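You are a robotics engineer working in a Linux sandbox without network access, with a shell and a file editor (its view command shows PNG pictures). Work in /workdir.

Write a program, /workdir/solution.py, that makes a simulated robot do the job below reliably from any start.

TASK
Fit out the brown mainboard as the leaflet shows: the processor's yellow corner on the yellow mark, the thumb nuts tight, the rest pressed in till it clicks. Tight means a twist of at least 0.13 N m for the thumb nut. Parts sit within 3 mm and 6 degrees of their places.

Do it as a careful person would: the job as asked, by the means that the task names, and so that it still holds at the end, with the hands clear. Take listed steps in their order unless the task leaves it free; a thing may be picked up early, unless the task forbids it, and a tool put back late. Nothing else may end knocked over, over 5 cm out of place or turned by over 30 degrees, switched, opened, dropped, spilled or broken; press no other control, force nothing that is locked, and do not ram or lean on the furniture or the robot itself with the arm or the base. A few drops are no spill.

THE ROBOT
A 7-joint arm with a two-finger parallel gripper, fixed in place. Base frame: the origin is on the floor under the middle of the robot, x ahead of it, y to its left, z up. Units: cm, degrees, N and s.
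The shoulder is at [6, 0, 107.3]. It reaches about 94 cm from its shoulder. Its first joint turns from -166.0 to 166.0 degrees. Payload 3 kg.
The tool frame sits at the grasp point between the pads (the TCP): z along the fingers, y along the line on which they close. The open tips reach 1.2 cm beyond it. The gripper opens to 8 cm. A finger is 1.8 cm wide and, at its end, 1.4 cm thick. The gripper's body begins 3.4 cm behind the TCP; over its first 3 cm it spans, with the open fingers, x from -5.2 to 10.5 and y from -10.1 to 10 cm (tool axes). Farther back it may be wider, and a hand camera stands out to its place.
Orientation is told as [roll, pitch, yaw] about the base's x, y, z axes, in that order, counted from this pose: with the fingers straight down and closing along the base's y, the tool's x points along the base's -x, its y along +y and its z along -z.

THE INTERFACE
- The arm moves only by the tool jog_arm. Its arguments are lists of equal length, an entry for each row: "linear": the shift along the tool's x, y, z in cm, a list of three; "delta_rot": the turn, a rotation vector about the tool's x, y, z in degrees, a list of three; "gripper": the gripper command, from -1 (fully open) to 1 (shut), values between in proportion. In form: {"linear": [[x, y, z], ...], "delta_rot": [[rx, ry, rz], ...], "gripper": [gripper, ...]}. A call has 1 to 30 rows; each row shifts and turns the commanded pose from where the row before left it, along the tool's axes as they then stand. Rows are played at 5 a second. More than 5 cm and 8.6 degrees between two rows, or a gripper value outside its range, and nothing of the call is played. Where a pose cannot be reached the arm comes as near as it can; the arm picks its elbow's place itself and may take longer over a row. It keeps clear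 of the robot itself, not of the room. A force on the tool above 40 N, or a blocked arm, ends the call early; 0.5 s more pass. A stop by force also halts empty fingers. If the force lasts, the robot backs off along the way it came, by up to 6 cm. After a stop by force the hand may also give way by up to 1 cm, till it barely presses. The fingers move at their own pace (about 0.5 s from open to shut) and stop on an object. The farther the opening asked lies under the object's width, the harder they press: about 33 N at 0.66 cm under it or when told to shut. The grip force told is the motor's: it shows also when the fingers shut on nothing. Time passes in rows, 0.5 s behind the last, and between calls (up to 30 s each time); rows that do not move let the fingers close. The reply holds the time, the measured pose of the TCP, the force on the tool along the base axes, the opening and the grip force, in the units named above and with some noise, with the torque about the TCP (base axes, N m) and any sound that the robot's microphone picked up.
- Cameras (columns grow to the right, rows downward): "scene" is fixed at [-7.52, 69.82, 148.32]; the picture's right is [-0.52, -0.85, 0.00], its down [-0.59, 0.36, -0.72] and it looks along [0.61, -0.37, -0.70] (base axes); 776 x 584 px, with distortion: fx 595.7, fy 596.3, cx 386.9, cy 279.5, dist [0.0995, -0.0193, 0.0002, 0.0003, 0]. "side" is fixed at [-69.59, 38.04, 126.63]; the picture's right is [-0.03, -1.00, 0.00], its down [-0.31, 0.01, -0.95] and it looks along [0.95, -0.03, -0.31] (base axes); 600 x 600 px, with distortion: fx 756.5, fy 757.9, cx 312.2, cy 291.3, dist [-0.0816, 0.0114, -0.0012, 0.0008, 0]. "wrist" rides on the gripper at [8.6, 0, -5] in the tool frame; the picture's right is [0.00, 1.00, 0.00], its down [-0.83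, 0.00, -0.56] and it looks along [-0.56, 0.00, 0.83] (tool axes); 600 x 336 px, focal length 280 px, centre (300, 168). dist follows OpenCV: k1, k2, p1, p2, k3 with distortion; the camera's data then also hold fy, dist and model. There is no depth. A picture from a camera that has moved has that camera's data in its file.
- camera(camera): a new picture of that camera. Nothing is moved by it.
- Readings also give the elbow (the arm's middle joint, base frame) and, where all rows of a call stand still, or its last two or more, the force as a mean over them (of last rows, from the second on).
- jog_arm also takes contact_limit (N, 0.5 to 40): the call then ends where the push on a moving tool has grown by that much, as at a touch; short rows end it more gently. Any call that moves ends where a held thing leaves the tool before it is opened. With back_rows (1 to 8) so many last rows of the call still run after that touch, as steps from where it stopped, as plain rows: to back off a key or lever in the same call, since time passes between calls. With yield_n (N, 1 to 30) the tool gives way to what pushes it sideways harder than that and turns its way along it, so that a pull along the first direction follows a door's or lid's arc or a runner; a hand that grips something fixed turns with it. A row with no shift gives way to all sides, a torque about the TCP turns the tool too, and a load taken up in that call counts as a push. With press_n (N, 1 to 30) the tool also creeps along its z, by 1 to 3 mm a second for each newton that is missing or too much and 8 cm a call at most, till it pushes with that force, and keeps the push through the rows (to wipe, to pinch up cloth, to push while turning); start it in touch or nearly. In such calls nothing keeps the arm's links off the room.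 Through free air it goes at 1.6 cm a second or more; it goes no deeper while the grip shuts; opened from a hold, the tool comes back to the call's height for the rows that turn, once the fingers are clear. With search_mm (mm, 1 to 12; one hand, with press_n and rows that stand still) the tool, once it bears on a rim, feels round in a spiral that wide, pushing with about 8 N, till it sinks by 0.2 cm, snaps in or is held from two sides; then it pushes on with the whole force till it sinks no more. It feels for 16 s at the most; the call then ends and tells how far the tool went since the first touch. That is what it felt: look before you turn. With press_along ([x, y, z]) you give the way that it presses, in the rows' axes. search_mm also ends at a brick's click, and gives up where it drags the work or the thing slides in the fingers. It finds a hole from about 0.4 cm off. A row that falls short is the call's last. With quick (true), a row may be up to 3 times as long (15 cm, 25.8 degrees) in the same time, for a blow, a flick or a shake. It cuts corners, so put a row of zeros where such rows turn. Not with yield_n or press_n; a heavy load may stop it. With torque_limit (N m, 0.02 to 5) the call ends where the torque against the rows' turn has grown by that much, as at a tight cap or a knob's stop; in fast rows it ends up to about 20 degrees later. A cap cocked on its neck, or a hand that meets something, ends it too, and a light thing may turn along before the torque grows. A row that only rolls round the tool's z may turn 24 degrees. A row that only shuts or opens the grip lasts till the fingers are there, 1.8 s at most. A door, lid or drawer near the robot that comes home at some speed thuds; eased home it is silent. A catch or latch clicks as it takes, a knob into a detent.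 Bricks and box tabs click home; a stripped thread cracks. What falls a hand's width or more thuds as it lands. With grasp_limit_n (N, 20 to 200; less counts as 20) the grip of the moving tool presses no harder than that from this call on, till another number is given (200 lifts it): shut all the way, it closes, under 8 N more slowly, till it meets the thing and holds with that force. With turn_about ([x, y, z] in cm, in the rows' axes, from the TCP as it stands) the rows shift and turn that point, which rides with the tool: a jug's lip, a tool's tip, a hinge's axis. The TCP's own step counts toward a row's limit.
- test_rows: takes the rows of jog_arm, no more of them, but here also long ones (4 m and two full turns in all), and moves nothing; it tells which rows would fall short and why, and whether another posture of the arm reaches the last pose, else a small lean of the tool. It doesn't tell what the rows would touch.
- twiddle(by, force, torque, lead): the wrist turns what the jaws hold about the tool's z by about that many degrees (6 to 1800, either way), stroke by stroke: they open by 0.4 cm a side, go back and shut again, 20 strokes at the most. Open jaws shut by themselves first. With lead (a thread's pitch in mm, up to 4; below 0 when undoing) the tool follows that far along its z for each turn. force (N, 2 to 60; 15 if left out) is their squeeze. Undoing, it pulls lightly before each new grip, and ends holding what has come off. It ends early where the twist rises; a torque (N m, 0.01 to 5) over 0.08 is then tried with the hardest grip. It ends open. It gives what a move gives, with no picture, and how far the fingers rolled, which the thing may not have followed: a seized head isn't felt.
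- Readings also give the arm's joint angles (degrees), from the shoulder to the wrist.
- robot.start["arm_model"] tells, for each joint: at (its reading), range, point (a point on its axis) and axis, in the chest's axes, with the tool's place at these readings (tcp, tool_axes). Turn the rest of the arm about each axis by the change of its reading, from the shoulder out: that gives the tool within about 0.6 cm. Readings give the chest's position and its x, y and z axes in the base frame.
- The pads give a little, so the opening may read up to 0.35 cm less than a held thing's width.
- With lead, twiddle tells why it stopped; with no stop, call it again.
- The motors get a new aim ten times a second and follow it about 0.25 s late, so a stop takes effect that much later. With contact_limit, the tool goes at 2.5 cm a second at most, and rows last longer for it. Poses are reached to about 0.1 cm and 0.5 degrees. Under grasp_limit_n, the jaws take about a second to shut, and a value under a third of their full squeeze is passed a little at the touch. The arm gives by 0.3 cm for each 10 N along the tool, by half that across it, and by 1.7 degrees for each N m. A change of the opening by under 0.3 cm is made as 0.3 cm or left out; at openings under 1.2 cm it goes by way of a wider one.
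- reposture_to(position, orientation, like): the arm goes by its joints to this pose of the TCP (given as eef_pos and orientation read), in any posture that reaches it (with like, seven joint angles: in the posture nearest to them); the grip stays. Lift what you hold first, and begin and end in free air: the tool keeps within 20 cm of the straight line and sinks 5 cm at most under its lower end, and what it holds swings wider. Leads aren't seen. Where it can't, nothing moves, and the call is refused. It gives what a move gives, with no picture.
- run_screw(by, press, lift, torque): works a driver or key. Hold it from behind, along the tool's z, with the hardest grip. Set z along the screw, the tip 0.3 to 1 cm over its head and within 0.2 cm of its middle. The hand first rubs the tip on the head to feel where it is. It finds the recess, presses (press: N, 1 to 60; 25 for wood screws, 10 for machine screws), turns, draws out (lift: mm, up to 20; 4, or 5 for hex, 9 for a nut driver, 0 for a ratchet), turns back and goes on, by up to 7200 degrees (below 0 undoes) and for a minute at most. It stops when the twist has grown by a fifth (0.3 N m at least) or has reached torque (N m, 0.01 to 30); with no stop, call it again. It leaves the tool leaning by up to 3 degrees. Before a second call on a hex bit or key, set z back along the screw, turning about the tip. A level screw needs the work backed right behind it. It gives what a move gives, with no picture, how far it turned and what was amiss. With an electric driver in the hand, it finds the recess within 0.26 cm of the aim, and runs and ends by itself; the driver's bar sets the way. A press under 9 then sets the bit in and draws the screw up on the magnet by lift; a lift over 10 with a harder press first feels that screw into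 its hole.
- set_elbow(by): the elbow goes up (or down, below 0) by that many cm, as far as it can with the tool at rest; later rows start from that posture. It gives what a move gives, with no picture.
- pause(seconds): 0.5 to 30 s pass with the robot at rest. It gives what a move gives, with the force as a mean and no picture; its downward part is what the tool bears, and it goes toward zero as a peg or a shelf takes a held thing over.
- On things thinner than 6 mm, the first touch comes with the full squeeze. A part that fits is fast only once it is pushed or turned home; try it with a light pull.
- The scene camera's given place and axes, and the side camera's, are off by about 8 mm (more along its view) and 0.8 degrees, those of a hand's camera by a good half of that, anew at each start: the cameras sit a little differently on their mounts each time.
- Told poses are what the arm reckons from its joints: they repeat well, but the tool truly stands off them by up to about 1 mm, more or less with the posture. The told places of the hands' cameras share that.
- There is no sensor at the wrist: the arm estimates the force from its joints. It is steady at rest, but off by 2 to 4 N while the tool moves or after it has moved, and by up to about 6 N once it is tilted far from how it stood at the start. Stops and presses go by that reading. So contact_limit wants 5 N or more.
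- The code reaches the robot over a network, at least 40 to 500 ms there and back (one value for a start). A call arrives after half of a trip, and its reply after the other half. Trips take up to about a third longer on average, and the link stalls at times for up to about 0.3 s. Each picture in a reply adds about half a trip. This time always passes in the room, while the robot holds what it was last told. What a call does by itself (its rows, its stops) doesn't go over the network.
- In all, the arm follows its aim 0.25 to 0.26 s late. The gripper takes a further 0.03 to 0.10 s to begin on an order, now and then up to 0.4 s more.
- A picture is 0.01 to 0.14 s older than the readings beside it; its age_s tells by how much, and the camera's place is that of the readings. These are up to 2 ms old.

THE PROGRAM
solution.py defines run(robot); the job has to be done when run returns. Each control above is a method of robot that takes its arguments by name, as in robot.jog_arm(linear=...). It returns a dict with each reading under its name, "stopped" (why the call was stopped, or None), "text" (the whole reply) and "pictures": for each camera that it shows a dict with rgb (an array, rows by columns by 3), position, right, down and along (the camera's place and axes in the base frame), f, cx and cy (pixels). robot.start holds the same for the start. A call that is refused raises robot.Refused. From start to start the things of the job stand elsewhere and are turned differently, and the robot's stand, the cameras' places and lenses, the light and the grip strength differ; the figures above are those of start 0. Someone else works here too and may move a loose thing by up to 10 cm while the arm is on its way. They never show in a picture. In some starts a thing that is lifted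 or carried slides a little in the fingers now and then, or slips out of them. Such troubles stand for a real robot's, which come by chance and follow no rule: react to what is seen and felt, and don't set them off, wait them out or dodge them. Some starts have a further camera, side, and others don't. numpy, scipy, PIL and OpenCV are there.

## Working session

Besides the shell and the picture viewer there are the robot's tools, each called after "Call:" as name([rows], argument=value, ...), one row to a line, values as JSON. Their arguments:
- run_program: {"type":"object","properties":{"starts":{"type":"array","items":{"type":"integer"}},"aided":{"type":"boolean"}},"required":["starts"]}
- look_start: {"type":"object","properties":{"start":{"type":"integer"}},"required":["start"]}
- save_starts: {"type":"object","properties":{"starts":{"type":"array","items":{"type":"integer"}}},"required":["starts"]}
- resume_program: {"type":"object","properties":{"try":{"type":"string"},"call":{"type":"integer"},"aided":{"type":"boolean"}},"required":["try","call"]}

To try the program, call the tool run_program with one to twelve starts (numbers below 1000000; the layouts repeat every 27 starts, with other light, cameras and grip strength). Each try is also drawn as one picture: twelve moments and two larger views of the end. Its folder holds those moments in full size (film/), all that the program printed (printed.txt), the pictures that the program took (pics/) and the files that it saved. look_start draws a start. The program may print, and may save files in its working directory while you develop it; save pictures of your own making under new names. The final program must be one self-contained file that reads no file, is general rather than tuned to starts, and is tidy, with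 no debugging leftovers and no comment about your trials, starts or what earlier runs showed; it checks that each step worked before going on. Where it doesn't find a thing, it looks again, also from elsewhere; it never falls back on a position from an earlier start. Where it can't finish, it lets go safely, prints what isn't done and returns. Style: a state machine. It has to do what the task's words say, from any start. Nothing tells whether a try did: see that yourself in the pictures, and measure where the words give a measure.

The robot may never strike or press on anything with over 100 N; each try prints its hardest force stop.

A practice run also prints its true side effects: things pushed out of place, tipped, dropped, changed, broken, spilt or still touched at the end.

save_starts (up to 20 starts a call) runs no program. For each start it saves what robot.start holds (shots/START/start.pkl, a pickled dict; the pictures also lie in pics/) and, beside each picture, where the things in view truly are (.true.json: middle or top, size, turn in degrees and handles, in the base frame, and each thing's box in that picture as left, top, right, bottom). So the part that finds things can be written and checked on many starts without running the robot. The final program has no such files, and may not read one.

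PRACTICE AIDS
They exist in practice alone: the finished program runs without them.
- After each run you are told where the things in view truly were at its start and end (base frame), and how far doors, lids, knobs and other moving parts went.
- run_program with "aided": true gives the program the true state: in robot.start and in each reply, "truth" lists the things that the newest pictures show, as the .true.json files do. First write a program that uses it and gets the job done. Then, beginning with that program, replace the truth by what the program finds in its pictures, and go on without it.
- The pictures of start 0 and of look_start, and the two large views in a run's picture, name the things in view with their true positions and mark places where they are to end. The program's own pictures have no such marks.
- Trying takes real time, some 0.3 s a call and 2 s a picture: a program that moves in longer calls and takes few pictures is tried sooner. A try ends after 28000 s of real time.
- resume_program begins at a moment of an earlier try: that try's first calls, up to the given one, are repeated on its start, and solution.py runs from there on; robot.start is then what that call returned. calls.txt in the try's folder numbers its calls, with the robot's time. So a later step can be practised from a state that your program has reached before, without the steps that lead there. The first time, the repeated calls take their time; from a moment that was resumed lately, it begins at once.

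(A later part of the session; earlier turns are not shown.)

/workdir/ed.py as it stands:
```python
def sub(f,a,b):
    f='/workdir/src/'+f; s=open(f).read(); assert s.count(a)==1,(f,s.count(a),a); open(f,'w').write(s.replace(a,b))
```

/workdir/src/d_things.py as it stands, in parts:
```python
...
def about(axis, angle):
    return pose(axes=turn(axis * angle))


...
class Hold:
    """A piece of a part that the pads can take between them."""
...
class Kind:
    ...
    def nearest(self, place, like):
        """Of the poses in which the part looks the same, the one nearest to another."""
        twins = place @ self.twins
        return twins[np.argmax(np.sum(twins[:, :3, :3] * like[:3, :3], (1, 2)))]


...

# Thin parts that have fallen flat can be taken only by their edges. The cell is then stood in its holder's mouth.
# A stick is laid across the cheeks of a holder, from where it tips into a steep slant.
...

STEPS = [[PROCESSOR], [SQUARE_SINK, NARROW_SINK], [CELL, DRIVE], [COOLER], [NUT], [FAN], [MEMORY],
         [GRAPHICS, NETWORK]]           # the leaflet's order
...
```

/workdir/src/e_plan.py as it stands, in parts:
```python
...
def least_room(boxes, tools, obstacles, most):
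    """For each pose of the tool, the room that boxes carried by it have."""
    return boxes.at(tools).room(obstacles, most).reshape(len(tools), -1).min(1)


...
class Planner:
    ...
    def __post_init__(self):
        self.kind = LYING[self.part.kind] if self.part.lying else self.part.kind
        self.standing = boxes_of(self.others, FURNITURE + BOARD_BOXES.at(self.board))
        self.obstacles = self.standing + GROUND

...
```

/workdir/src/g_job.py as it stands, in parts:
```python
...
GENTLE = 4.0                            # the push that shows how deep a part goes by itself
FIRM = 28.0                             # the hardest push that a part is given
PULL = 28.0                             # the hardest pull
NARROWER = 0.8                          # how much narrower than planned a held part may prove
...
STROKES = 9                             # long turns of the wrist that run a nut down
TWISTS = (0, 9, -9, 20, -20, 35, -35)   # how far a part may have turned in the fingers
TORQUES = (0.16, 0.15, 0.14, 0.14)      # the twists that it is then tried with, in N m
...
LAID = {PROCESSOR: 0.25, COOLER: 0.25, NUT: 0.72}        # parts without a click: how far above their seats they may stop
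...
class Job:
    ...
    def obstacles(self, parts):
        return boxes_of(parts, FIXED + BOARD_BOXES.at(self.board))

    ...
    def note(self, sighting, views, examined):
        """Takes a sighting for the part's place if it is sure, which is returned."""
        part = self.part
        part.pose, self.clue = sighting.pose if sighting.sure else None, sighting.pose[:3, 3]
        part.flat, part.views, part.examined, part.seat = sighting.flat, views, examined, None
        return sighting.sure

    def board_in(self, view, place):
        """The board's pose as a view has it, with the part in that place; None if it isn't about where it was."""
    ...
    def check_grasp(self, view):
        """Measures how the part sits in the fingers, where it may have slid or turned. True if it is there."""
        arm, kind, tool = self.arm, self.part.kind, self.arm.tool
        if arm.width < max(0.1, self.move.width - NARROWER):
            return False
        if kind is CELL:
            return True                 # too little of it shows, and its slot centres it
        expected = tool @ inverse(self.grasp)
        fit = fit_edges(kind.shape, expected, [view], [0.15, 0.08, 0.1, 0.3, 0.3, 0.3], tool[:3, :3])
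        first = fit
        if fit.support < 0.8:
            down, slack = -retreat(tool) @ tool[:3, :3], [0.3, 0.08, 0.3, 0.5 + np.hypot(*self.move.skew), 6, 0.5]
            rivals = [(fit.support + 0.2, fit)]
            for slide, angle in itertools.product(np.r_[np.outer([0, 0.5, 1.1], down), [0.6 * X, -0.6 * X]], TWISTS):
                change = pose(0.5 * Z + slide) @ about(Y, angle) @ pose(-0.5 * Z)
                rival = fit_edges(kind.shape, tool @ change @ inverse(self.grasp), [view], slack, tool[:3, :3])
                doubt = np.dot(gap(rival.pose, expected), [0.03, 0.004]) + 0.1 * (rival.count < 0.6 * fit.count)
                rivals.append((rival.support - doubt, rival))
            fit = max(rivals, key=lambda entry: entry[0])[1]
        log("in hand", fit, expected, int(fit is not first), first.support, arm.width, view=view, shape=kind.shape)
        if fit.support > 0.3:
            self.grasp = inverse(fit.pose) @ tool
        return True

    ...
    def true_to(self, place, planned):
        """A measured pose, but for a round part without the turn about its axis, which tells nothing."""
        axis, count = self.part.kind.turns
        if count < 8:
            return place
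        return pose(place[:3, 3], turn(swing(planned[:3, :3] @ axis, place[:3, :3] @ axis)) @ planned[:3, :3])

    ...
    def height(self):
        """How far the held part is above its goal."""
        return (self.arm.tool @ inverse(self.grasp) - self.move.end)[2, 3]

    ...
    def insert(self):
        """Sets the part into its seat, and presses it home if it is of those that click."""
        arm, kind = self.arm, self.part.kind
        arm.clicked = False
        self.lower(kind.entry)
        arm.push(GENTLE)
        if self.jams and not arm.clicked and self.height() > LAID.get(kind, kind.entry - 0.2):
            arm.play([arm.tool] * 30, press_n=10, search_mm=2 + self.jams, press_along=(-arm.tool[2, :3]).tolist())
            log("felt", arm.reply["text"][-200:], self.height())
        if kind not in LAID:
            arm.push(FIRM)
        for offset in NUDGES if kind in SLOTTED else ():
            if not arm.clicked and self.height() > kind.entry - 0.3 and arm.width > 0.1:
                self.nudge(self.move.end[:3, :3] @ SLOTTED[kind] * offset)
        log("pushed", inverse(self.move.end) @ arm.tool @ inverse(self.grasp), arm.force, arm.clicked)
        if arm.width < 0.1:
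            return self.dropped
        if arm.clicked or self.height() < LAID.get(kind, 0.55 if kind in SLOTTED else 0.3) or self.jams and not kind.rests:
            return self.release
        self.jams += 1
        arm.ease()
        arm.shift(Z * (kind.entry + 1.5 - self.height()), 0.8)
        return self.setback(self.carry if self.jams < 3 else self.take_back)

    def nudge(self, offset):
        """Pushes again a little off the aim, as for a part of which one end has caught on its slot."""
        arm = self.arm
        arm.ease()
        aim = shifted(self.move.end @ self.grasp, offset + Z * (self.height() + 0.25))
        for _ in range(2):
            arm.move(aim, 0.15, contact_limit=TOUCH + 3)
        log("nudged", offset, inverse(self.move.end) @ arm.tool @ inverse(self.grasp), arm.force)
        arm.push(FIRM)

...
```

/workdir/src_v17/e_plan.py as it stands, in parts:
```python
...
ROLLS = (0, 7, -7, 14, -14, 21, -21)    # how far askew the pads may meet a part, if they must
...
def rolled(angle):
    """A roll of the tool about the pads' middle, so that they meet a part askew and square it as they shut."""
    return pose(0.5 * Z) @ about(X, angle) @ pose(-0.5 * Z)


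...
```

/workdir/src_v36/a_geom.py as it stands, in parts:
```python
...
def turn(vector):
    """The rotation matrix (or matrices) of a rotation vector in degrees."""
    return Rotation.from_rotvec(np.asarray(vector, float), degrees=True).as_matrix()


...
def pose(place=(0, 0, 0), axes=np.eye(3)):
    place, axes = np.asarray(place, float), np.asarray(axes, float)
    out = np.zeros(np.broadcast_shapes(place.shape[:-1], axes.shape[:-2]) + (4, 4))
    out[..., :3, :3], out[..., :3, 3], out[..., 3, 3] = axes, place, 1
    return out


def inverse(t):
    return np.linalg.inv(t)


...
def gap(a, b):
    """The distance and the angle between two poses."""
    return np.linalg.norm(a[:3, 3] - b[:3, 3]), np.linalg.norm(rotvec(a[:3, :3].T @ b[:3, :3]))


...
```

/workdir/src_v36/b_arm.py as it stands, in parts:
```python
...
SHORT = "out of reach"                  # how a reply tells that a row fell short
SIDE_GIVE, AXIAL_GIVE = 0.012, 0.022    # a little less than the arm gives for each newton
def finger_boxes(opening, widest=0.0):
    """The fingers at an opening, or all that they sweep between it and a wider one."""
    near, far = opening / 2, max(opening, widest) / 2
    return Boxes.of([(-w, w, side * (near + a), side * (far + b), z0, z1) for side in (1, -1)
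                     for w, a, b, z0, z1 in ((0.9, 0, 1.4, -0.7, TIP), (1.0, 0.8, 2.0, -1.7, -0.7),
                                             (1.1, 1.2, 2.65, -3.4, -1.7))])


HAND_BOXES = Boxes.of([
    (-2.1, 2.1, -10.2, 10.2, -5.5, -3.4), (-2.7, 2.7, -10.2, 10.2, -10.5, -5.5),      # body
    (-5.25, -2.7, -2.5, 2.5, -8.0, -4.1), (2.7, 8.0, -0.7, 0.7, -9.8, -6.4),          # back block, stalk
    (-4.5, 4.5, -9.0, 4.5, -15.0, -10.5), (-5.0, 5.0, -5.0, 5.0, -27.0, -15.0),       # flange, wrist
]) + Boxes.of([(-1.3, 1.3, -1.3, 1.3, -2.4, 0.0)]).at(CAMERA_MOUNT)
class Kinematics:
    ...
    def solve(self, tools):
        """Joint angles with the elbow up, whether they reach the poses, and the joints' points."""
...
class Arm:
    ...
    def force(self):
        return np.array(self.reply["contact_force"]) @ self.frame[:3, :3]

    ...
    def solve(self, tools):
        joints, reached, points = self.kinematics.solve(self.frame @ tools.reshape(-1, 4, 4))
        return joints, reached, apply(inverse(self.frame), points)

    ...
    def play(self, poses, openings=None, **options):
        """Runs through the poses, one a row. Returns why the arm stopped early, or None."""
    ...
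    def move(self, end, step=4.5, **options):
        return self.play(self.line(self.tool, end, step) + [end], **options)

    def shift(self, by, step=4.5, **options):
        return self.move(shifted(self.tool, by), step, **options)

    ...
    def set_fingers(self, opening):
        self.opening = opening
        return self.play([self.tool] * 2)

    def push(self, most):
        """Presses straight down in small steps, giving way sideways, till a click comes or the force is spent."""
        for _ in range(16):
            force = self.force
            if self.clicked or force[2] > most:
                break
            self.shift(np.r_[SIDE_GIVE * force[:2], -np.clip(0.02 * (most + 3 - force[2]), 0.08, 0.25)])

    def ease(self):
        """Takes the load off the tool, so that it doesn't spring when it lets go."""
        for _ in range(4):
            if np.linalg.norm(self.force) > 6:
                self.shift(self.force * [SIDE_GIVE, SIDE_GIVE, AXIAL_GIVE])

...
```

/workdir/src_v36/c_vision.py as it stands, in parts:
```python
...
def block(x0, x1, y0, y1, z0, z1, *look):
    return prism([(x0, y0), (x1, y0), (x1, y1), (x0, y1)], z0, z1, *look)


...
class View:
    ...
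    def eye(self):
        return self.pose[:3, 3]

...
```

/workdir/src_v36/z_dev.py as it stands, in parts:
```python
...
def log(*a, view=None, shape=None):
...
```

```bash
cd /workdir && grep -h "plan coin cell" runs/0{15,16,17,34}_*/log.txt | cut -c1-220; ls runs | tail -30
```

```text
83 t216  plan coin cell cost 1.6 roll 0 w 0.3 at [ 0.    0.   -1.38] lean 0 yaw 90 -> seat [-4.4 -7.8  1. ] lean 0 yaw 90
82 t179  plan coin cell cost 2.6 roll 0 w 0.3 at [-0.79  0.   -1.43] lean 8 yaw 91 -> seat [-4.4 -7.8  1. ] lean 7 yaw 90
83 t184  plan coin cell cost 2.8 roll 0 w 0.3 at [-0.81  0.   -1.4 ] lean 15 yaw 89 -> seat [-4.4 -7.8  1. ] lean 15 yaw 90
82 t176  plan coin cell cost 2.8 roll 0 w 0.3 at [-0.98  0.   -1.28] lean 7 yaw 90 -> seat [-4.4 -7.8  1. ] lean 7 yaw 90
122 t281  plan coin cell cost 2.5 roll 0 w 0.3 at [-0.91  0.   -1.19] lean 8 yaw 92 -> seat [-4.4 -7.8  1. ] lean 8 yaw 90
107 t234  plan coin cell cost 3.3 roll 0 w 0.3 at [-0.87  0.   -1.5 ] lean 15 yaw 93 -> seat [-4.4 -7.8  1. ] lean 15 yaw 90
113 t239  plan coin cell cost 1.6 roll 0 w 0.3 at [ 0.    0.   -1.38] lean 0 yaw 92 -> seat [-4.4 -7.8  1. ] lean 0 yaw 90
88 t191  plan coin cell cost 3.0 roll 0 w 0.3 at [-0.81  0.   -1.4 ] lean 15 yaw 90 -> seat [-4.4 -7.8  1. ] lean 15 yaw 90
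88 t174  plan coin cell cost 2.6 roll 0 w 0.3 at [-0.79  0.   -1.43] lean 8 yaw 91 -> seat [-4.4 -7.8  1. ] lean 7 yaw 90
85 t172  plan coin cell cost 4.2 roll 0 w 0.3 at [-0.66  0.   -1.6 ] lean 23 yaw 91 -> seat [-4.4 -7.8  1. ] lean 23 yaw 90
89 t183  plan coin cell cost 2.8 roll 0 w 0.3 at [-0.81  0.   -1.4 ] lean 15 yaw 91 -> seat [-4.4 -7.8  1. ] lean 15 yaw 90
91 t193  plan coin cell NONE
114 t230  plan coin cell NONE
114 t230  plan coin cell cost 3.1 roll 0 w 0.3 at [-0.81  0.   -1.4 ] lean 15 yaw 90 -> seat [-4.4 -7.8  1. ] lean 15 yaw 90
133 t276  plan coin cell cost 3.1 roll 0 w 0.3 at [-0.81  0.   -1.4 ] lean 15 yaw 90 -> seat [-4.4 -7.8  1. ] lean 15 yaw 90
90 t177  plan coin cell NONE
94 t184  plan coin cell NONE
117 t223  plan coin cell NONE
117 t223  plan coin cell cost 1.6 roll 0 w 0.3 at [ 0.    0.   -1.38] lean 0 yaw 90 -> seat [-4.4 -7.8  1. ] lean 0 yaw 90
139 t276  plan coin cell NONE
139 t276  plan coin cell cost 1.6 roll 0 w 0.3 at [ 0.    0.   -1.38] lean 0 yaw 90 -> seat [-4.4 -7.8  1. ] lean 0 yaw 90
154 t313  plan coin cell cost 1.6 roll 0 w 0.3 at [ 0.    0.   -1.38] lean 0 yaw 90 -> seat [-4.4 -7.8  1. ] lean 0 yaw 90
84 t168  plan coin cell cost 3.0 roll 0 w 0.3 at [ 0.73  0.   -1.38] lean 0 yaw 90 -> seat [-4.4 -7.8  1. ] lean 0 yaw 90
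88 t185  plan coin cell cost 2.8 roll 0 w 0.3 at [-0.81  0.   -1.4 ] lean 15 yaw 90 -> seat [-4.4 -7.8  1. ] lean 15 yaw 90
90 t196  plan coin cell cost 3.1 roll 0 w 0.3 at [-0.87  0.   -1.5 ] lean 15 yaw 90 -> seat [-4.4 -7.8  1. ] lean 15 yaw 90
106 t219  plan coin cell cost 2.7 roll 0 w 0.3 at [-0.81  0.   -1.4 ] lean 15 yaw 92 -> seat [-4.4 -7.8  1. ] lean 15 yaw 90
94 t202  plan coin cell cost 2.3 roll 0 w 0.3 at [-0.91  0.   -1.19] lean 8 yaw 93 -> seat [-4.4 -7.8  1. ] lean 7 yaw 90
94 t190  plan coin cell cost 2.6 roll 0 w 0.3 at [-0.81  0.   -1.4 ] lean 15 yaw 91 -> seat [-4.4 -7.8  1. ] lean 15 yaw 90
87 t178  plan coin cell cost 2.7 roll 0 w 0.3 at [-0.81  0.   -1.4 ] lean 15 yaw 92 -> seat [-4.4 -7.8  1. ] lean 15 yaw 90
89 t184  plan coin cell cost 2.7 roll 0 w 0.3 at [-0.81  0.   -1.4 ] lean 15 yaw 89 -> seat [-4.4 -7.8  1. ] lean 15 yaw 90
139 t305  plan coin cell cost 2.5 roll 0 w 0.3 at [-0.91  0.   -1.19] lean 7 yaw 92 -> seat [-4.4 -7.8  1. ] lean 7 yaw 90
87 t175  plan coin cell cost 2.7 roll 0 w 0.3 at [-0.81  0.   -1.4 ] lean 15 yaw 90 -> seat [-4.4 -7.8  1. ] lean 15 yaw 90
88 t173  plan coin cell cost 2.1 roll 0 w 0.3 at [-0.91  0.   -1.19] lean 7 yaw 89 -> seat [-4.4 -7.8  1. ] lean 7 yaw 90
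101 t200  plan coin cell cost 4.1 roll 0 w 0.3 at [-0.66  0.   -1.6 ] lean 22 yaw 91 -> seat [-4.4 -7.8  1. ] lean 23 yaw 90
88 t207  plan coin cell cost 2.7 roll 0 w 0.3 at [-0.81  0.   -1.4 ] lean 15 yaw 90 -> seat [-4.4 -7.8  1. ] lean 15 yaw 90
81 t195  plan coin cell cost 2.8 roll 0 w 0.3 at [-0.81  0.   -1.4 ] lean 15 yaw 93 -> seat [-4.2 -7.8  1. ] lean 15 yaw 90
183 t400  plan coin cell cost 2.6 skew (0, 0) w 0.3 at [-0.81  0.   -1.4 ] lean 15 yaw 90 -> seat [-4.4 -7.8  1. ] lean 15 yaw 90
118 t269  plan coin cell cost 2.3 skew (0, 0) w 0.3 at [ 0.    0.   -1.38] lean 0 yaw 92 -> seat [-4.4 -7.8  1. ] lean 0 yaw 90
105 t218  plan coin cell cost 3.0 skew (0, 0) w 0.3 at [-0.81  0.   -1.4 ] lean 15 yaw 89 -> seat [-4.4 -7.8  1. ] lean 15 yaw 90
92 t185  plan coin cell cost 2.7 skew (0, 0) w 0.3 at [-0.81  0.   -1.4 ] lean 15 yaw 93 -> seat [-4.4 -7.8  1. ] lean 15 yaw 90
93 t182  plan coin cell cost 2.9 skew (0, 0) w 0.3 at [-0.87  0.   -1.5 ] lean 15 yaw 88 -> seat [-4.4 -7.8  1. ] lean 15 yaw 90
112 t256  plan coin cell cost 2.6 skew (0, 0) w 0.3 at [-0.81  0.   -1.4 ] lean 15 yaw 91 -> seat [-4.4 -7.8  1. ] lean 15 yaw 90
100 t203  plan coin cell cost 2.8 skew (0, 0) w 0.3 at [-0.81  0.   -1.4 ] lean 15 yaw 89 -> seat [-4.4 -7.8  1. ] lean 15 yaw 90
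129 t286  plan coin cell cost 6.5 skew (0, 0) w 0.3 at [ 0.79  0.   -1.47] lean 52 yaw -89 -> seat [-4.4 -7.8  1. ] lean 7 yaw -90
180 t373  plan coin cell cost 6.6 skew (0, 0) w 0.3 at [ 0.79  0.   -1.47] lean 53 yaw -89 -> seat [-4.4 -7.8  1. ] lean 7 yaw -90
198 t423  plan coin cell cost 9.2 skew (-5, 0) w 0.3 at [-0.66  0.   -1.63] lean 30 yaw -94 -> seat [-4.4 -7.8  1. ] lean 30 yaw -90
216 t474  plan coin cell cost 8.1 skew (-5, 0) w 0.3 at [-0.66  0.   -1.6 ] lean 23 yaw 85 -> seat [-4.4 -7.8  1. ] lean 23 yaw 90
235 t526  plan coin cell cost 6.4 skew (0, 0) w 0.3 at [-0.44  0.   -1.69] lean 22 yaw -95 -> seat [-4.4 -7.8  1. ] lean 22 yaw -90
125 t269  plan coin cell cost 2.5 skew (0, 0) w 0.3 at [-0.91  0.   -1.19] lean 8 yaw 92 -> seat [-4.4 -7.8  1. ] lean 7 yaw 90
93 t198  plan coin cell cost 2.2 skew (0, 0) w 0.3 at [-0.91  0.   -1.19] lean 8 yaw 90 -> seat [-4.4 -7.8  1. ] lean 7 yaw 90
93 t185  plan coin cell NONE
97 t193  plan coin cell NONE
123 t236  plan coin cell NONE
123 t236  plan coin cell cost 1.6 skew (0, 0) w 0.3 at [ 0.    0.   -1.38] lean 0 yaw 90 -> seat [-4.4 -7.8  1. ] lean 0 yaw 90
143 t282  plan coin cell cost 1.6 skew (0, 0) w 0.3 at [ 0.    0.   -1.38] lean 0 yaw 90 -> seat [-4.4 -7.8  1. ] lean 0 yaw 90
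158 t332  plan coin cell cost 2.7 skew (0, 0) w 0.3 at [-0.81  0.   -1.4 ] lean 15 yaw 89 -> seat [-4.4 -7.8  1. ] lean 15 yaw 90
023_start47
024_start47
025_start47
026_start52
027_start52
028_start52
029_start52
030_start52
031_start47
032_start52
033_start47
034_start54
034_start55
034_start58
034_start62
034_start63
034_start64
034_start70
034_start71
034_start74
034_start77
034_start78
034_start79
035_start77
036_start77
037_start74
038_start74
039_start71
040_start71
041_start55
```

```bash
cd /workdir && cat src/f_find.py; grep -n "twins\|turns\|nearest(" src/*.py | grep -v "^src/f_find" | cut -c1-170
```

```text
# ---------------------------------------------------------------------------------------------
# Finding the board and the parts
# ---------------------------------------------------------------------------------------------


def spot_board(view, middle, half, heights):
    """Level poses (base frame) at which the board's top view matches a picture, the likeliest first."""
    step = 0.5

    def features(rgb):
        light, hue = shade(rgb)
        return np.dstack([light, 2.0 * (hue[..., 0] - hue[..., 2])]).astype(np.float32)

    window = level_grid(10 * Z, 19, step / 2)[16:-16]
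    depth, face = BOARD.cast(window.reshape(-1, 3), np.tile(-Z, (window[..., 0].size, 1)))
    colours = np.where(np.isfinite(depth)[:, None], np.array(list(COLOURS.values()))[BOARD.colours[face]], 105)
    template = cv2.GaussianBlur(features(colours.reshape(window.shape)), None, 1.6)[::2, ::2].copy()
    found = []
    for height, yaw in itertools.product(heights, range(0, 360, 5)):
        grid = level_grid(0 * Z, half, step) @ turn(Z * -yaw) + [*middle[:2], height]
        scores = cv2.matchTemplate(features(view.sample(view.project(grid))), template, cv2.TM_CCOEFF_NORMED)
        _, score, _, (column, row) = cv2.minMaxLoc(scores)
        place = grid[row + template.shape[0] // 2, column + template.shape[1] // 2]
        found.append((score, pose(place, turn(Z * yaw))))
    kept = []
    for _, place in sorted(found, key=lambda entry: -entry[0])[:60]:
        if all(distance > 10 or angle > 20 for distance, angle in (gap(place, other) for other in kept)):
            kept.append(place)
    return kept


def white_balance(views):
    """The gains that make the mat beside the board a neutral grey of the brightness in COLOURS."""
    points = np.array([(side * x, y, MAT) for side in (1, -1) for x in np.arange(13.6, 17, 0.5) for y in range(-12, 12)])
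    colours = np.concatenate([view.sample(view.project(points)[None])[0][view.clear(points)] for view in views])
    grey = colours.mean(1, keepdims=True)
    return np.median(grey / np.maximum(colours, 1), 0) * 100 / np.median(grey)


BENCH = (-56.0, 50.0, -18.0, 22.0)      # where the middle of a part may be
FLAT = [0.4, 0.4, 0.05, 0.3, 0.3, 5]    # how far a fit may move a part that rests flat, and any other
FREE = [0.5, 0.5, 0.5, 8, 8, 8]
DECOYS = SCENERY + HOLDERS + Boxes.of([(-13.1, 13.1, -12.3, 12.3, -0.7, 1.0), (-0.4, 9.2, 9.3, 11.3, 0, 2.9),    # board
                                       *((x, x + 20, 9 if abs(x + 10) > 40 else 18, 30, TABLE, TABLE)          # desk pad
                                         for x in range(-60, 60, 20))])


@dataclass
class Sighting:
    pose: np.ndarray
    flat: bool = False                  # it rests squarely on the ground or in a holder
    support: float = 0.0                # the share of its edges that the pictures bear out
    colour: float = 0.0                 # how far its colours agree, from -1 to 1
    merit: float = -1.0                 # for choosing between poses

    @property
    def sure(self):
        return self.support > 0.45 and self.support + 0.5 * self.colour > 0.7

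    def rank(self):
        return self.merit + self.sure


class Search:
    """Looks for one kind of part in some views, leaving out what the boxes of known things cover. With old
    views, which may show parts that have gone since, it keeps near a pose."""

    def __init__(self, kind, views, known, near=None):
        self.kind, self.views, self.blockers = kind, views, known + HOLDERS + SHEET
        self.masks = [1.0 - (view.covered(known.grown(0.1)) | view.covered(view.fingers.grown(0.15))) for view in views]
        if near is not None:
            around = kind.body.grown(1 + 0.5 * kind.radius).at(near)
            self.masks = [mask * view.covered(around) for mask, view in zip(self.masks, views)]

    def trust(self):
        """For each view and pixel, how much a suitable colour counts: less on the scenery and in wide patches."""
        maps = []
        for view in self.views:
            suits = np.float32(view.evidence[::4, ::4, NAMES.index(self.kind.keys[0])] > 0.25)
            reach = 1.5 * self.kind.radius * view.focus[0] / max(1.2 * (view.eye[2] - MAT), 8)
            wide = cv2.resize(cv2.GaussianBlur(suits, None, reach / 4), tuple(view.size))
            maps.append((1 - 0.6 * view.covered(DECOYS)) * np.minimum(1.2 - wide, 1))
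        return maps

    def colour_score(self, poses, count, rough=False):
        """For each pose, the evidence summed over the surface that the views show, and that surface."""
        shape = self.kind.shape
        points, faces, area = shape.patches
        area, points, faces = area * max(len(points) / count, 1), points[:count], faces[:count]
        points, normals = (np.float32(p @ poses[:, :3, :3].transpose(0, 2, 1)) for p in (points, shape.normals[faces]))
        points += poses[:, None, :3, 3]
        score, shown = np.zeros((2, len(poses)))
        for n, (view, mask) in enumerate(zip(self.views, self.masks)):
            k = np.flatnonzero(view.inside(view.project(poses[:, :3, 3]), -120))
            pixels = view.project(points[k])
            weights = area * np.maximum(np.sum(unit(view.eye - points[k]) * normals[k], 2), 0) * view.inside(pixels, 0)
            column, row = np.moveaxis(np.clip(pixels + 0.5, 0, view.size - 1).astype(int), 2, 0)
            weights *= mask[row, column] * ~((points[k, :, 2] < MAT - 0.4) & (ground_height(view.on_level(pixels, MAT)) > TABLE))
            values = view.evidence[row, column, shape.colours[faces]]
            if rough:
                values = np.where(values > 0, values * self.trust[n][row, column], 0.6 * values)
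            score[k] += np.sum(weights * values, 1)
            shown[k] += weights.sum(1)
        return score, shown

    def rating(self, poses, count):
        """The colour score, less what speaks against a part's being there."""
        x, y = poses[:, :2, 3].T
        lift = np.minimum(self.kind.clearance(poses), 6)
        score = self.colour_score(poses, count, rough=True)[0]
        score -= np.abs(score) * (0.02 * np.abs(lift) + 0.15 * np.maximum(-0.15 - lift, 0))
        return np.where((BENCH[0] < x) & (x < BENCH[1]) & (BENCH[2] < y) & (y < BENCH[3]), score, -np.inf)

    def proposals(self, count, flat):
        """Poses on the ground that put one of the part's key colours on a pixel of that colour."""
        kind, out = self.kind, [np.zeros((0, 4, 4))]
        points, faces, _ = kind.shape.patches
        for key, (view, mask, trust) in itertools.product(kind.keys, zip(self.views, self.masks, self.trust)):
            chance = (np.maximum(view.evidence[..., NAMES.index(key)] - 0.4, 0) * mask * trust ** 2).ravel()
            n = int(min(count / len(kind.keys) / len(self.views), 20 * chance.sum()))
            if n:
                pixels = np.array(np.divmod(RANDOM.choice(len(chance), n, p=chance / chance.sum()), view.size[0])).T
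                axes = CUBE[RANDOM.integers(24, size=n)] if flat else Rotation.random(n, RANDOM).as_matrix()
                axes[:n // 4] = np.eye(3)
                axes = turn(Z * RANDOM.uniform(0, 360, (n, 1))) @ axes
                spots = RANDOM.choice(points[kind.shape.colours[faces] == NAMES.index(key)], n)
                spots = (axes @ spots[..., None])[..., 0]
                level, low = np.full(n, MAT), (kind.outline @ axes[:, 2].T).min(0)
                for _ in range(2):
                    places = view.on_level(pixels[:, ::-1], (level - low + spots[:, 2])[:, None]) - spots
                    level = ground_height(places)
                out.append(pose(places, axes))
        return np.concatenate(out)

    def distinct(self, poses, count, most, share=-1e6):
        """The best poses, down to a share of the top rating, leaving out those that are like a better one."""
        scores = self.rating(poses, count)
        order, kept = np.argsort(-scores)[:1500], []
        while len(order) and len(kept) < most and scores[order[0]] > share * (abs(scores.max()) + 1e-3):
            kept.append(order[0])
            twins = (poses[order[0]] @ self.kind.twins)[:, :3, :3].reshape(-1, 9)
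            cosine = ((poses[order, :3, :3].reshape(-1, 9) @ twins.T).max(1) - 1) / 2
            apart = np.linalg.norm(poses[order, :3, 3] - poses[order[0], :3, 3], axis=1)
            order = order[(apart > 0.35 * self.kind.radius) | (cosine < np.cos(np.radians(30)))]
        return poses[kept]

    def climb(self, poses, flat):
        """Moves each pose to where its colours agree best, by random steps whose spread follows the good ones."""
        free = np.repeat([0.4 + 0.1 * self.kind.radius, 16], 3) * ([1, 1, 0, 0, 0, 1] if flat else 1)
        tries, rounds = (16, 9) if flat else (36, 16)
        spread, each = np.tile(np.eye(6), (len(poses), 1, 1)), np.arange(len(poses))[:, None]
        for _ in range(rounds if len(poses) else 0):
            draws = RANDOM.normal(size=(len(poses), tries, 6)) @ np.linalg.cholesky(spread).transpose(0, 2, 1)
            draws[:, 0] = 0
            steps = draws * free
            turns = turn(steps[..., 3:].reshape(-1, 3)).reshape(-1, tries, 3, 3)
            tried = pose(poses[:, None, :3, 3] + steps[..., :3], turns @ poses[:, None, :3, :3])
            good = np.argsort(-self.rating(tried.reshape(-1, 4, 4), 160).reshape(-1, tries), 1)[:, :tries // 4]
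            poses, draws = tried[each[:, 0], good[:, 0]], draws[each, good]
            spread = 0.35 * spread + 0.5 * draws.transpose(0, 2, 1) @ draws / good.shape[1]
        return poses

    def candidates(self, flat, seeds):
        """The poses that suit the colours best, with those of the first one's other turns that do as well."""
        poses = self.climb(np.concatenate([self.distinct(self.proposals(5000, flat), 80, 16 if flat else 8), seeds]), flat)
        for first in self.distinct(poses, 600, 1):
            others = pose(first[:3, 3], first[:3, :3] @ CUBE)
            if flat:
                others = np.array([self.kind.resting(first[:3, 3], t[:3, :3], ground_height(first[:3, 3])) for t in others])
            poses = np.concatenate([poses, self.climb(self.distinct(others, 200, 12 if flat else 6), flat)])
        return self.distinct(poses, 600, 8 if flat else 5, 0.55)

    def discs(self):
        """Poses of the cell, lying flat, where the views show the most of a rim of its size."""
        step, radius = 0.125, 1.0
        grid = np.dstack(np.meshgrid(np.arange(*BENCH[:2], step), np.arange(*BENCH[2:], step), 0.0))
        grid[..., 2] = ground_height(grid) + 0.2
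        around = level_grid(0 * Z, 1.5, step) @ [1, 1j, 0]
        ring = np.exp(-((np.abs(around) - radius) / step) ** 2) * np.exp(2j * np.angle(around))
        scores, counts = np.zeros((2, *grid.shape[:2]))
        for view, mask in zip(self.views, self.masks):
            pixels = view.project(grid)
            light = shade(view.sample(pixels))[0]
            slope = cv2.Sobel(light, -1, 1, 0) + 1j * cv2.Sobel(light, -1, 0, 1)
            seen = view.inside(pixels) * view.sample(pixels, mask)
            rims = seen * slope ** 2 / (np.abs(slope) ** 2 + 0.15 ** 2)
            scores += seen * (cv2.filter2D(rims.real, -1, ring.real) + cv2.filter2D(rims.imag, -1, ring.imag))
            counts += seen
        scores /= counts + 0.7
        peaks = np.flatnonzero(scores == cv2.dilate(scores, np.ones((9, 9))))
        spots = grid.reshape(-1, 3)[peaks[np.argsort(-scores.ravel()[peaks])[:8]]]
        return [CELL.resting(spot, turn(X * 90), ground_height(spot)) for spot in spots]

    def mark_score(self, place):
        """From -1 to 1: whether the pictures show gold where the part's contacts or its mark are to be seen."""
        shape, gold, score, total = self.kind.shape, NAMES.index("gold"), 0.0, 0.3
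        points, faces, area = shape.patches
        points, normals = points[shape.colours[faces] == gold], shape.normals[faces[shape.colours[faces] == gold]]
        for view in self.views if len(points) and self.kind is not NUT else ():
            eye, spots = apply(inverse(place), view.eye), apply(place, points)
            seen = (view.clear(spots) & (shape.cast(eye, points - eye)[0] > 0.998)
                    & (self.blockers.cast(view.eye, spots - view.eye) > 0.99))
            weights = (area * np.sum(unit(eye - points) * normals, 1) * 20 ** 2 / (eye @ eye))[seen]
            column, row = view.project(spots[seen]).round().astype(int).T
            score, total = score + weights @ view.evidence[row, column, gold], total + weights.sum()
        return score / total

    def fin_score(self, place):
        """From -1 to 1: whether the pictures show stripes on just those faces where the fins are seen."""
        shape, score, total = self.kind.shape, 0.0, 1e-6
        points, faces, _ = shape.patches
        points, normals = points[shape.finned[faces]], shape.normals[faces[shape.finned[faces]]]
        points = points * (1 - 0.2 * (1 - np.abs(normals)))
        for view, normal in itertools.product(self.views, np.r_[np.eye(3), -np.eye(3)]):
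            on_face = apply(place, points[normals @ normal > 0.9][:200])
            on_face = on_face[view.clear(on_face) & (self.blockers.cast(view.eye, on_face - view.eye) > 0.99)]
            sight = view.eye - place[:3, 3]
            facing = unit(sight) @ place[:3, :3] @ normal
            if len(on_face) > 10 and facing > 0.2:
                pairs = [[view.project(on_face + s * axis) for s in (0.08, -0.08)]
                         for axis in place[:3, :3].T[np.abs(normal) < 0.5]]
                across, along = (np.abs(np.subtract(*shade(view.sample(np.array(pair)))[0])).mean() for pair in pairs)
                stripes = (across - along) / (across + along + 0.08)
                pixels = np.linalg.norm(np.subtract(*pairs[0]), axis=1).mean()
                least = np.clip(0.35 * (pixels - 1.2), 0, 0.3) * (1 - 0.5 * abs(normal[1]))     # if there are fins
                lit = np.clip(view.sample(np.array(pairs[0])).mean() / 25 - 0.4, 0.05, 1)
                weight = lit * len(on_face) * facing / (sight @ sight)
                score += weight * (least - abs(stripes) if abs(normal[0]) > 0.5 or normal[2] < -0.5 else stripes - least)
                total += weight
        return score / total

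    def by_fins(self, place, doubt=0.03):
        """Of the poses in which the part has this outline, the one that suits the fins that are seen."""
        if not self.kind.shape.finned.any():
            return place
        alike = self.kind.alike
        scores = [self.fin_score(t) + 0.05 * t[2, 2] for t in place @ alike] + doubt * (np.trace(alike, 0, 1, 2) > 3.9)
        return place @ alike[np.argmax(scores)]

    def judge(self, place, flat, reaches):
        """Fits the part's edges from a pose, and tells how well all agrees there."""
        views = [view for view in self.views if view.inside(view.project(place[:3, 3]), -40)]
        views = sorted(views, key=lambda view: np.linalg.norm(view.eye - place[:3, 3]))[:4]
        if not views:
            return Sighting(place)
        fit = fit_edges(self.kind.shape, place, views, FLAT if flat else FREE, reaches=reaches, blockers=self.blockers)
        (score,), (shown,) = self.colour_score(fit.pose[None], 1500)
        support, colour = fit.support * fit.count / (fit.count + 3), score / (shown + 0.5)
        details = 0.5 * self.fin_score(fit.pose) if self.kind.shape.finned.any() else 0.25 * self.mark_score(fit.pose)
        likely = 0.12 * flat + 0.03 * place[2, 2] + 0.1 * min(place[2, 2], 0)
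        merit = support + 0.6 * colour + details + 0.15 * np.log(shown + 0.5) + likely
        return Sighting(fit.pose, flat, support, colour, merit)

    def confirm(self, place, flat):
        """The best sighting at about a pose."""
        return max((self.judge(place, flat, reaches) for reaches in ((3, 2, 2), (6, 3, 2), (12, 6, 3, 2))),
                   key=Sighting.rank)

    def best(self, hints=()):
        """The likeliest sighting. Hints are sightings that may still hold."""
        flat = self.candidates(True, np.zeros((0, 4, 4)))
        free = self.candidates(False, np.concatenate([flat[:4], np.reshape([hint.pose for hint in hints], (-1, 4, 4))]))
        found = [self.confirm(hint.pose, hint.flat) for hint in hints]
        for sighting in found:
            sighting.merit += 0.12
        found += [self.judge(place, True, (6, 3, 2)) for place in [*flat, *(self.discs() if self.kind is CELL else ())]]
        found += [self.judge(place, False, (8, 5, 3, 2)) for place in free]
        best = max(found, key=Sighting.rank, default=Sighting(np.eye(4)))
        flipped = [self.judge(place, best.flat and place[2, :3] @ best.pose[2, :3] > 0.9, (5, 3, 2))
                   for place in best.pose @ self.kind.flips]
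        best = max([best] + flipped, key=Sighting.rank)
        return dataclasses.replace(best, pose=self.by_fins(best.pose))
src/a_geom.py:27:CUBE = Rotation.create_group("O").as_matrix()   # the turns that leave a cube as it is
src/b_arm.py:114:        """Returns why the call was stopped or refused, or None."""
src/b_arm.py:153:        """Runs through the poses, one a row. Returns why the arm stopped early, or None."""
src/d_things.py:101:    turns: tuple = (Z, 1)               # an axis, and in how many turns about it the part is the same
src/d_things.py:110:        axis, count = self.turns
src/d_things.py:111:        self.twins = pose(axes=turn(axis * np.arange(count)[:, None] * 360 / count))
src/d_things.py:113:            self.twins = np.concatenate([self.twins, self.twins @ about(X, 180)])
src/d_things.py:118:        self.flips = main @ about(np.eye(3), 180) @ inverse(main)       # half turns that leave its main piece in place
src/d_things.py:129:    def nearest(self, place, like):
src/d_things.py:131:        twins = place @ self.twins
src/d_things.py:132:        return twins[np.argmax(np.sum(twins[:, :3, :3] * like[:3, :3], (1, 2)))]
src/d_things.py:144:    [(-8.8, -7.2, 0.75)], 0.35, rests=(-Z, X, Y), turns=(Z, 2), push=(0, 0, 0.75))
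src/d_things.py:148:    [(11.0, 2.2, 1.0)], 0.35, rests=(-Z, X), turns=(Z, 2), push=(0, 0, 1.0))
src/d_things.py:152:    [(-4.4, -7.8, 1.05)], 0.9, holders=[(-23.0, -10.0, -0.6)], turns=(Y, 8), push=(0, 0, 1.0),
src/d_things.py:169:    [(5.0, 2.2, 2.26)], 1.35, rests=(-Z,), turns=(Z, 2), push=(0, 0, 1.0),
src/d_things.py:176:    [(x, y, 3.13) for x, y in STUDS], 1.1, rests=(-Z, Y), turns=(Z, 24), push=(0, 0, 1.9),
src/d_things.py:183:    [(5.0, 2.2, 3.96)], 0.65, rests=(-Z, X), turns=(Z, 4), two_faced=True, push=(0, 0, 0.7))
src/e_plan.py:49:        for angle in np.arange(0, 360 / (kind.turns[1] if across @ kind.turns[0] else 1), 7.5):
src/e_plan.py:224:        poses = (np.reshape(free, (-1, 1, 4, 4)) @ self.kind.twins).reshape(-1, 4, 4)
src/g_job.py:13:STROKES = 9                             # long turns of the wrist that run a nut down
src/g_job.py:33:    """Each state is a method that does one step, checks it, and returns the state to go on with."""
src/g_job.py:191:        if gap(part.kind.nearest(change, np.eye(4)), np.eye(4))[1] < 10:
src/g_job.py:354:        place = part.kind.nearest(best.pose, move.start)
src/g_job.py:360:            place = part.kind.nearest(here.pose, move.start)
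src/g_job.py:366:        axis, count = self.part.kind.turns
src/g_job.py:471:        move.end = board @ pose(seat) @ part.kind.nearest(np.eye(4), twin)
src/g_job.py:597:        seat = part.kind.nearest((self.board if board is None else board) @ pose(part.seat), part.pose)
src/g_job.py:619:        part.pose, part.done = part.kind.nearest(self.board @ pose(part.seat), part.pose), True
```

```bash
cd /workdir && ls runs/041_start55 runs/034_start55 | grep -v "^o[0-9]"; cat runs/041_start55/printed.txt | cut -c1-600; tail -30 runs/040_start71/log.txt | cut -c1-200; cat t51.py
```

```text
runs/034_start55:
calls.txt
cams.pkl
film
film.png
log.txt
pics
printed.txt
replies.txt
solution.py
states.pkl

runs/041_start55:
calls.txt
cams.pkl
film
film.png
log.txt
pics
printed.txt
replies.txt
solution.py
coin cell cost 2.3 skew (0, 0) w 0.3 at [ 0.    0.   -1.38] lean 0 yaw 92 -> seat [-4.4 -7.8  1. ] lean 0 yaw 90
40 False 0.78 [ 1. -4. 16.] [{'name': 'coin cell', 'centre': [49.3, 29.4, 76.8], 'size': [2.0, 0.3, 2.0], 'yaw': -45.0, 'tilt': 40, 'foot_top_z': [75.4, 78.1]}]
30 True 0.01 [ 2. -4.  1.] [{'name': 'coin cell', 'centre': [49.2, 28.9, 76.0], 'size': [2.0, 0.3, 2.0], 'yaw': -46.0, 'tilt': 29, 'foot_top_z': [74.6, 77.3]}]
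382 t762  == search coin cell
388 t774 #35 sight [sup 0.82 col 0.81 m 1.64 flat  at [-4.4 -8.2  1. ] up [ 0.  0. -1.]] coin cell
392 t783 #36 sight [sup 0.82 col 0.82 m 1.73 flat  at [-4.4 -8.2  0.9] up [ 0.  0. -1.]] coin cell
392 t783  == choose coin cell
392 t783  plan coin cell cost 2.1 skew (0, 0) w 0.3 at [-0.18  0.   -1.37] lean 8 yaw 90 -> seat [-4.3 -8.   1.1] lean 8 yaw 90
392 t783  == approach coin cell
394 t790 #37 hover [sup 0.84 col 0.42 m 1.07 flat  at [-4.4 -8.2  0.9] up [ 0.  0. -1.]] d [-0.03 -0.04  0.  ]r[-0.   0.   0.2]
394 t790  hover2 [sup 0.81 col 0.82 m 1.73 flat  at [-4.4 -8.2  0.9] up [ 0.  0. -1.]] d [-0.01 -0.01 -0.  ]r[-0.   0.  -0.5]
394 t790  == take coin cell
398 t800  shut 0.24 0.32 [ 1.7  -0.14 -0.9 ] [0.06 0.01 0.01]r[ 0.1  0.1 -0.1]
398 t800  == lift coin cell
399 t803  lifted [-0.1  -0.03 -0.02]r[-0. -0. -0.] [-0.  -0.  -1.9] 0.24
399 t803  == carry coin cell
401 t804 #38 board [sup 0.80 n 516 at [ 0.05 -0.36 -0.02]] d [ 0.   -0.15 -0.02]r[0.  0.  0.2] 0.80 0.81
401 t804  == insert coin cell
406 t812  lowered [-0.02 -0.01  0.14]r[0.1 0.  0.1] [-0.28 -1.7   4.6 ] False
410 t817  !! stopped in row 2: the force on the tool passed its limit at 40 N (the readings are from after the stop); the commanded pose is now the measured one
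413 t820  !! stopped in row 1: the force on the tool passed its limit at 40 N (the readings are from after the stop); the commanded pose is now the measured one
414 t821  !! stopped in row 2: the force on the tool passed its limit at 40 N (the readings are from after the stop); the commanded pose is now the measured one
415 t822  !! stopped in row 2: the force on the tool passed its limit at 40 N (the readings are from after the stop); the commanded pose is now the measured one
417 t824  !! stopped in row 2: the force on the tool passed its limit at 40 N (the readings are from after the stop); the commanded pose is now the measured one
419 t827  !! stopped in row 2: the force on the tool passed its limit at 40 N (the readings are from after the stop); the commanded pose is now the measured one
421 t830  !! stopped in row 2: the force on the tool passed its limit at 40 N (the readings are from after the stop); the commanded pose is now the measured one
422 t831  !! stopped in row 2: the force on the tool passed its limit at 40 N (the readings are from after the stop); the commanded pose is now the measured one
422 t831  pushed [ 0.08 -0.08  0.28]r[-0.1  0.   0.1] [-0.13 -3.54  4.5 ] False
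422 t831  == release coin cell
425 t834 #39 board [sup 0.73 n 545 at [ 0.06 -0.41  0.  ]] d [ 0.01 -0.19  0.  ]r[ 0.  -0.   0.3] 0.73 0.82
425 t834 #40 sits [sup 0.88 n 39 at [-4.27 -8.28  1.03]] d [-0.03 -0.02 -0.02]r[1.  0.  0.3]
425 t834  == press coin cell
425 t834  == give_up coin cell
from dbg import *
import time
for d,S,call in (('034_start71',71,129),('034_start74',74,130),('034_start55',55,118)):
  j=job_at('runs/'+d,S,call); j.part=p=next(q for q in j.parts if q.kind is CELL); print(d,j.arm.shoulder,[q.kind.name for q in j.parts if q.done])
  for xy in ([-5.35,-9.7],[-18,-8],[-3,-5]):
    p.pose=CELL.resting(xy,turn(Z*30)@turn(X*90),ground_height(np.array(xy))); p.flat=True; t=time.time()
    m=Planner(j.arm,p,j.others,j.board).next_move(j.free_seats(p.kind))
    print('  ',xy,fmt(m),None if m.end is None else inverse(m.grasp)[:3,3],round(time.time()-t),'s')
```

```bash
cd /workdir && cp -r src src_v41 && cat > /tmp/e1.py <<'EOF'
import sys; sys.path.insert(0,'/workdir')
from ed import sub
sub('d_things.py','holders=[(-23.0, -10.0, -0.6)], turns=(Y, 8), push=(0, 0, 1.0),','holders=[(-23.0, -10.0, -0.6)], turns=(Y, 8), two_faced=True, push=(0, 0, 1.0),')
s=open('/workdir/src/d_things.py').read()
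a=s.index('# Thin parts that have fallen flat'); b=s.index('STEPS = [[')
s=s[:a]+'''# The cell looks the same at any turn, but it clicks only about as it stood in its holder. So it is not rolled.
STANDING = {CELL: dataclasses.replace(CELL, turns=(Z, 1), two_faced=False)}

# Thin parts that have fallen flat can be taken only by their edges. The cell is then swivelled upright against the
# processor's block. A stick is laid over the cheeks at the end of a holder, from where it tips into a steep slant.
LYING = {
    CELL: dataclasses.replace(
        CELL, holds=[Hold(0, (-1.0, 1.0, -0.25, 0.25, -0.15, 0.15), 0, 0.3)], rests=(Y,),
        props=[pose((18.0, -9.5, -0.48), turn(Z * yaw)) @ pose(Y * out, turn(X * -50))
               for yaw, out in ((0, 1.75), (90, 1.45), (180, 1.75), (270, 1.45))]),
    MEMORY: dataclasses.replace(
        MEMORY, holds=[Hold(2, (-6.5, 6.5, -0.3, 0.3, -1.8, 1.8), 0, 0.5)], rests=(Y, -Y),
        props=[pose((21.92, 9.1, 0.84), turn(Y * 90)) @ about(Z, yaw) for yaw in (90, -90)]),
}

'''+s[b:]
open('/workdir/src/d_things.py','w').write(s)
sub('e_plan.py','self.kind = LYING[self.part.kind] if self.part.lying else self.part.kind','self.kind = (LYING if self.part.lying else STANDING).get(self.part.kind, self.part.kind)')
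sub('g_job.py','''        part.pose, self.clue = sighting.pose if sighting.sure else None, sighting.pose[:3, 3]
        part.flat, part.views, part.examined, part.seat = sighting.flat, views, examined, None
''','''        part.pose, self.clue = sighting.pose if sighting.sure else None, sighting.pose[:3, 3]
        part.flat, part.views, part.examined, part.seat = sighting.flat, views, examined, None
        if sighting.sure and part.kind is CELL and not part.lying:
            part.pose = self.true_to(CELL.nearest(part.pose, np.eye(4)), np.eye(4))
''')
sub('b_arm.py','''            if self.clicked or force[2] > most:
                break
            self.shift(np.r_[SIDE_GIVE * force[:2], -np.clip(0.02 * (most + 3 - force[2]), 0.08, 0.25)])
''','''            step = np.r_[SIDE_GIVE * force[:2], -np.clip(0.02 * (most + 3 - force[2]), 0.08, 0.25)]
            if self.clicked or force[2] > most or self.shift(step) not in (None, SHORT):
                break
''')
sub('g_job.py','''        if kind not in LAID:
            arm.push(FIRM)
''','''        if kind is CELL:
            self.roll_home()
        elif kind not in LAID:
            arm.push(FIRM)
''')
sub('g_job.py','''    def nudge(self, offset):
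''','''    def roll_home(self):
        """Pushes the cell. If it is down in its slot and hasn't clicked, rolls it there, stroke by stroke."""
        arm = self.arm
        arm.push(SOFT)
        tools = self.move.end @ about(Y, np.arange(-40, 41, 5)[:, None]) @ self.grasp
        room = least_room(HAND_BOXES + finger_boxes(arm.width, 1.3), tools, self.obstacles(self.others), 1)
        tools = tools[(room > 0.03) & arm.solve(tools)[1]][:10]
        for _ in range(ROLLS if len(tools) and self.height() < 0.3 else 0):
            if arm.clicked or arm.width < 0.1:
                break
            arm.ease()
            for opening, tool in ((1.3, tools[0]), (0.0, tools[-1])):
                arm.set_fingers(opening)
                arm.play([between for between in tools[::-1 if opening else 1] if gap(between, tool)[1] < gap(arm.tool, tool)[1]])
            self.grasp = inverse(self.move.end) @ tools[-1]
            arm.push(SOFT)
            log("rolled", len(tools), self.height(), arm.force, arm.width, arm.clicked)

    def nudge(self, offset):
''')
sub('g_job.py','''FIRM = 28.0                             # the hardest push that a part is given
''','''SOFT = 16.0                             # the hardest push that the cell is given
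FIRM = 28.0                             # and any other part
''')
sub('g_job.py','''TWISTS = (0, 9''','''ROLLS = 12                              # strokes that take the cell all the way round
TWISTS = (0, 9''')
EOF
python /tmp/e1.py && ./build.sh && grep -n "pushed\|lowered" runs/034_*/log.txt | grep -B0 -A0 "" | head -0; for d in runs/034_*; do grep -A2 "== insert coin cell" $d/log.txt | grep "lowered\|pushed" | head -2 | cut -c1-120; done; grep -n "==" runs/040_start71/log.txt | head -40
```

```text
2305 solution.py
197 t427  lowered [-0.18 -0.02 -0.18]r[ 0.3  0.2 -0.2] [-1.2  -0.78  0.5 ] False
200 t430  pushed [ 0.1  -0.02  0.1 ]r[0.2 0.1 0. ] [ 0.64 -0.64  7.  ] True
132 t295  lowered [ 0.01  0.05 -0.35]r[ 0.1 -0.  -0.3] [-0.42 -0.57  0.9 ] False
135 t298  pushed [0.01 0.01 0.09]r[-0.2 -0.1 -0.3] [1.34 1.34 3.6 ] True
119 t243  lowered [-0.6   0.03 -0.57]r[ 0.2  0.4 -0.4] [-0.57 -1.7  -0.6 ] False
126 t250  pushed [ 0.12 -0.04  0.14]r[ 0.2  0.2 -0.3] [ 1.06 -0.07  2.5 ] True
107 t210  lowered [-0.37 -0.01 -0.4 ]r[-0.3 -0.  -0.1] [ 0.35 -0.35  4.5 ] False
110 t213  pushed [ 0.09 -0.03  0.06]r[-0.3 -0.  -0.1] [-1.06 -0.36  6.3 ] True
107 t207  lowered [-0.1  -0.06 -0.13]r[-0.   0.2  0.1] [ 0.07 -0.92 -2.4 ] False
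111 t210  pushed [ 0.02 -0.02 -0.04]r[-0.1  0.2  0.1] [ 0.21 -1.63  3.3 ] True
126 t284  lowered [-0.28 -0.01 -0.18]r[ 0.1 -0.  -0.1] [ 1.06 -0.78 -2.2 ] True
126 t284  pushed [-0.28 -0.01 -0.18]r[ 0.1 -0.  -0.1] [ 1.06 -0.78 -2.2 ] True
116 t229  lowered [ 0.26 -0.04 -0.03]r[ 0.1 -0.2 -0.2] [-0.64  0.49  2.7 ] False
120 t233  pushed [ 0.54 -0.02  0.09]r[-0.  -0.1 -0.2] [-2.05  0.49  4.5 ] True
151 t331  lowered [ 0.   -0.02  0.3 ]r[-0.2 -0.1  0.1] [ 1.84 -2.12  0.7 ] False
164 t346  pushed [-0.18 -0.27  1.44]r[-0.7 -0.1  0.2] [-1.11 -2.54 28.1 ] False
140 t299  lowered [-0.32 -0.01 -0.38]r[-0.1  0.4 -0.1] [ 1.77 -1.77  0.8 ] False
146 t306  pushed [ 0.13 -0.02  0.04]r[-0.3  0.4  0.1] [0.43 0.71 5.1 ] True
108 t224  lowered [-0.31  0.   -0.32]r[ 0.2 -0.3 -0.2] [-1.63  0.35 -0.6 ] False
112 t229  pushed [-0. -0. -0.]r[-0.2  0.   0.3] [-0.78  2.62  4.1 ] True
156 t304  lowered [ 0.03 -0.   -0.83]r[-0.2 -0.3  0.3] [ 0.78 -0.92  1.8 ] False
164 t312  pushed [0.02 0.02 0.17]r[-0.2 -0.3  0.4] [-1.98 -1.14  6.5 ] True
173 t358  lowered [-0.35 -0.   -0.42]r[ 0.1  0.1 -0.2] [-0.85 -0.15  5.  ] False
177 t362  pushed [ 0.2  -0.    0.16]r[ 0.1 -0.1  0.3] [-0.42 -0.43  7.6 ] True
6:141 t315  == dropped coin cell
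7:141 t315  == search coin cell
10:152 t342  == choose coin cell
12:152 t342  == approach coin cell
15:154 t352  == take coin cell
18:159 t364  == lift coin cell
20:160 t367  == carry coin cell
21:162 t371  == stand_up coin cell
26:172 t383  == carry coin cell
27:174 t388  == set_down coin cell
29:179 t395  == search coin cell
32:190 t422  == choose coin cell
34:190 t422  == approach coin cell
37:192 t437  == take coin cell
39:196 t447  == lift coin cell
41:197 t450  == carry coin cell
43:199 t453  == insert coin cell
50:213 t471  == release coin cell
53:217 t476  == press coin cell
54:217 t476  == search coin cell
57:227 t497  == choose coin cell
59:227 t497  == approach coin cell
62:229 t505  == take coin cell
64:233 t515  == lift coin cell
66:234 t518  == carry coin cell
68:236 t519  == insert coin cell
71:248 t536  == release coin cell
74:254 t543  == press coin cell
75:254 t543  == search coin cell
78:264 t564  == choose coin cell
80:264 t564  == approach coin cell
83:266 t573  == take coin cell
85:270 t584  == lift coin cell
87:271 t586  == carry coin cell
89:273 t588  == insert coin cell
99:294 t614  == release coin cell
102:297 t617  == press coin cell
103:297 t617  == search coin cell
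106:307 t637  == choose coin cell
108:307 t637  == approach coin cell
```

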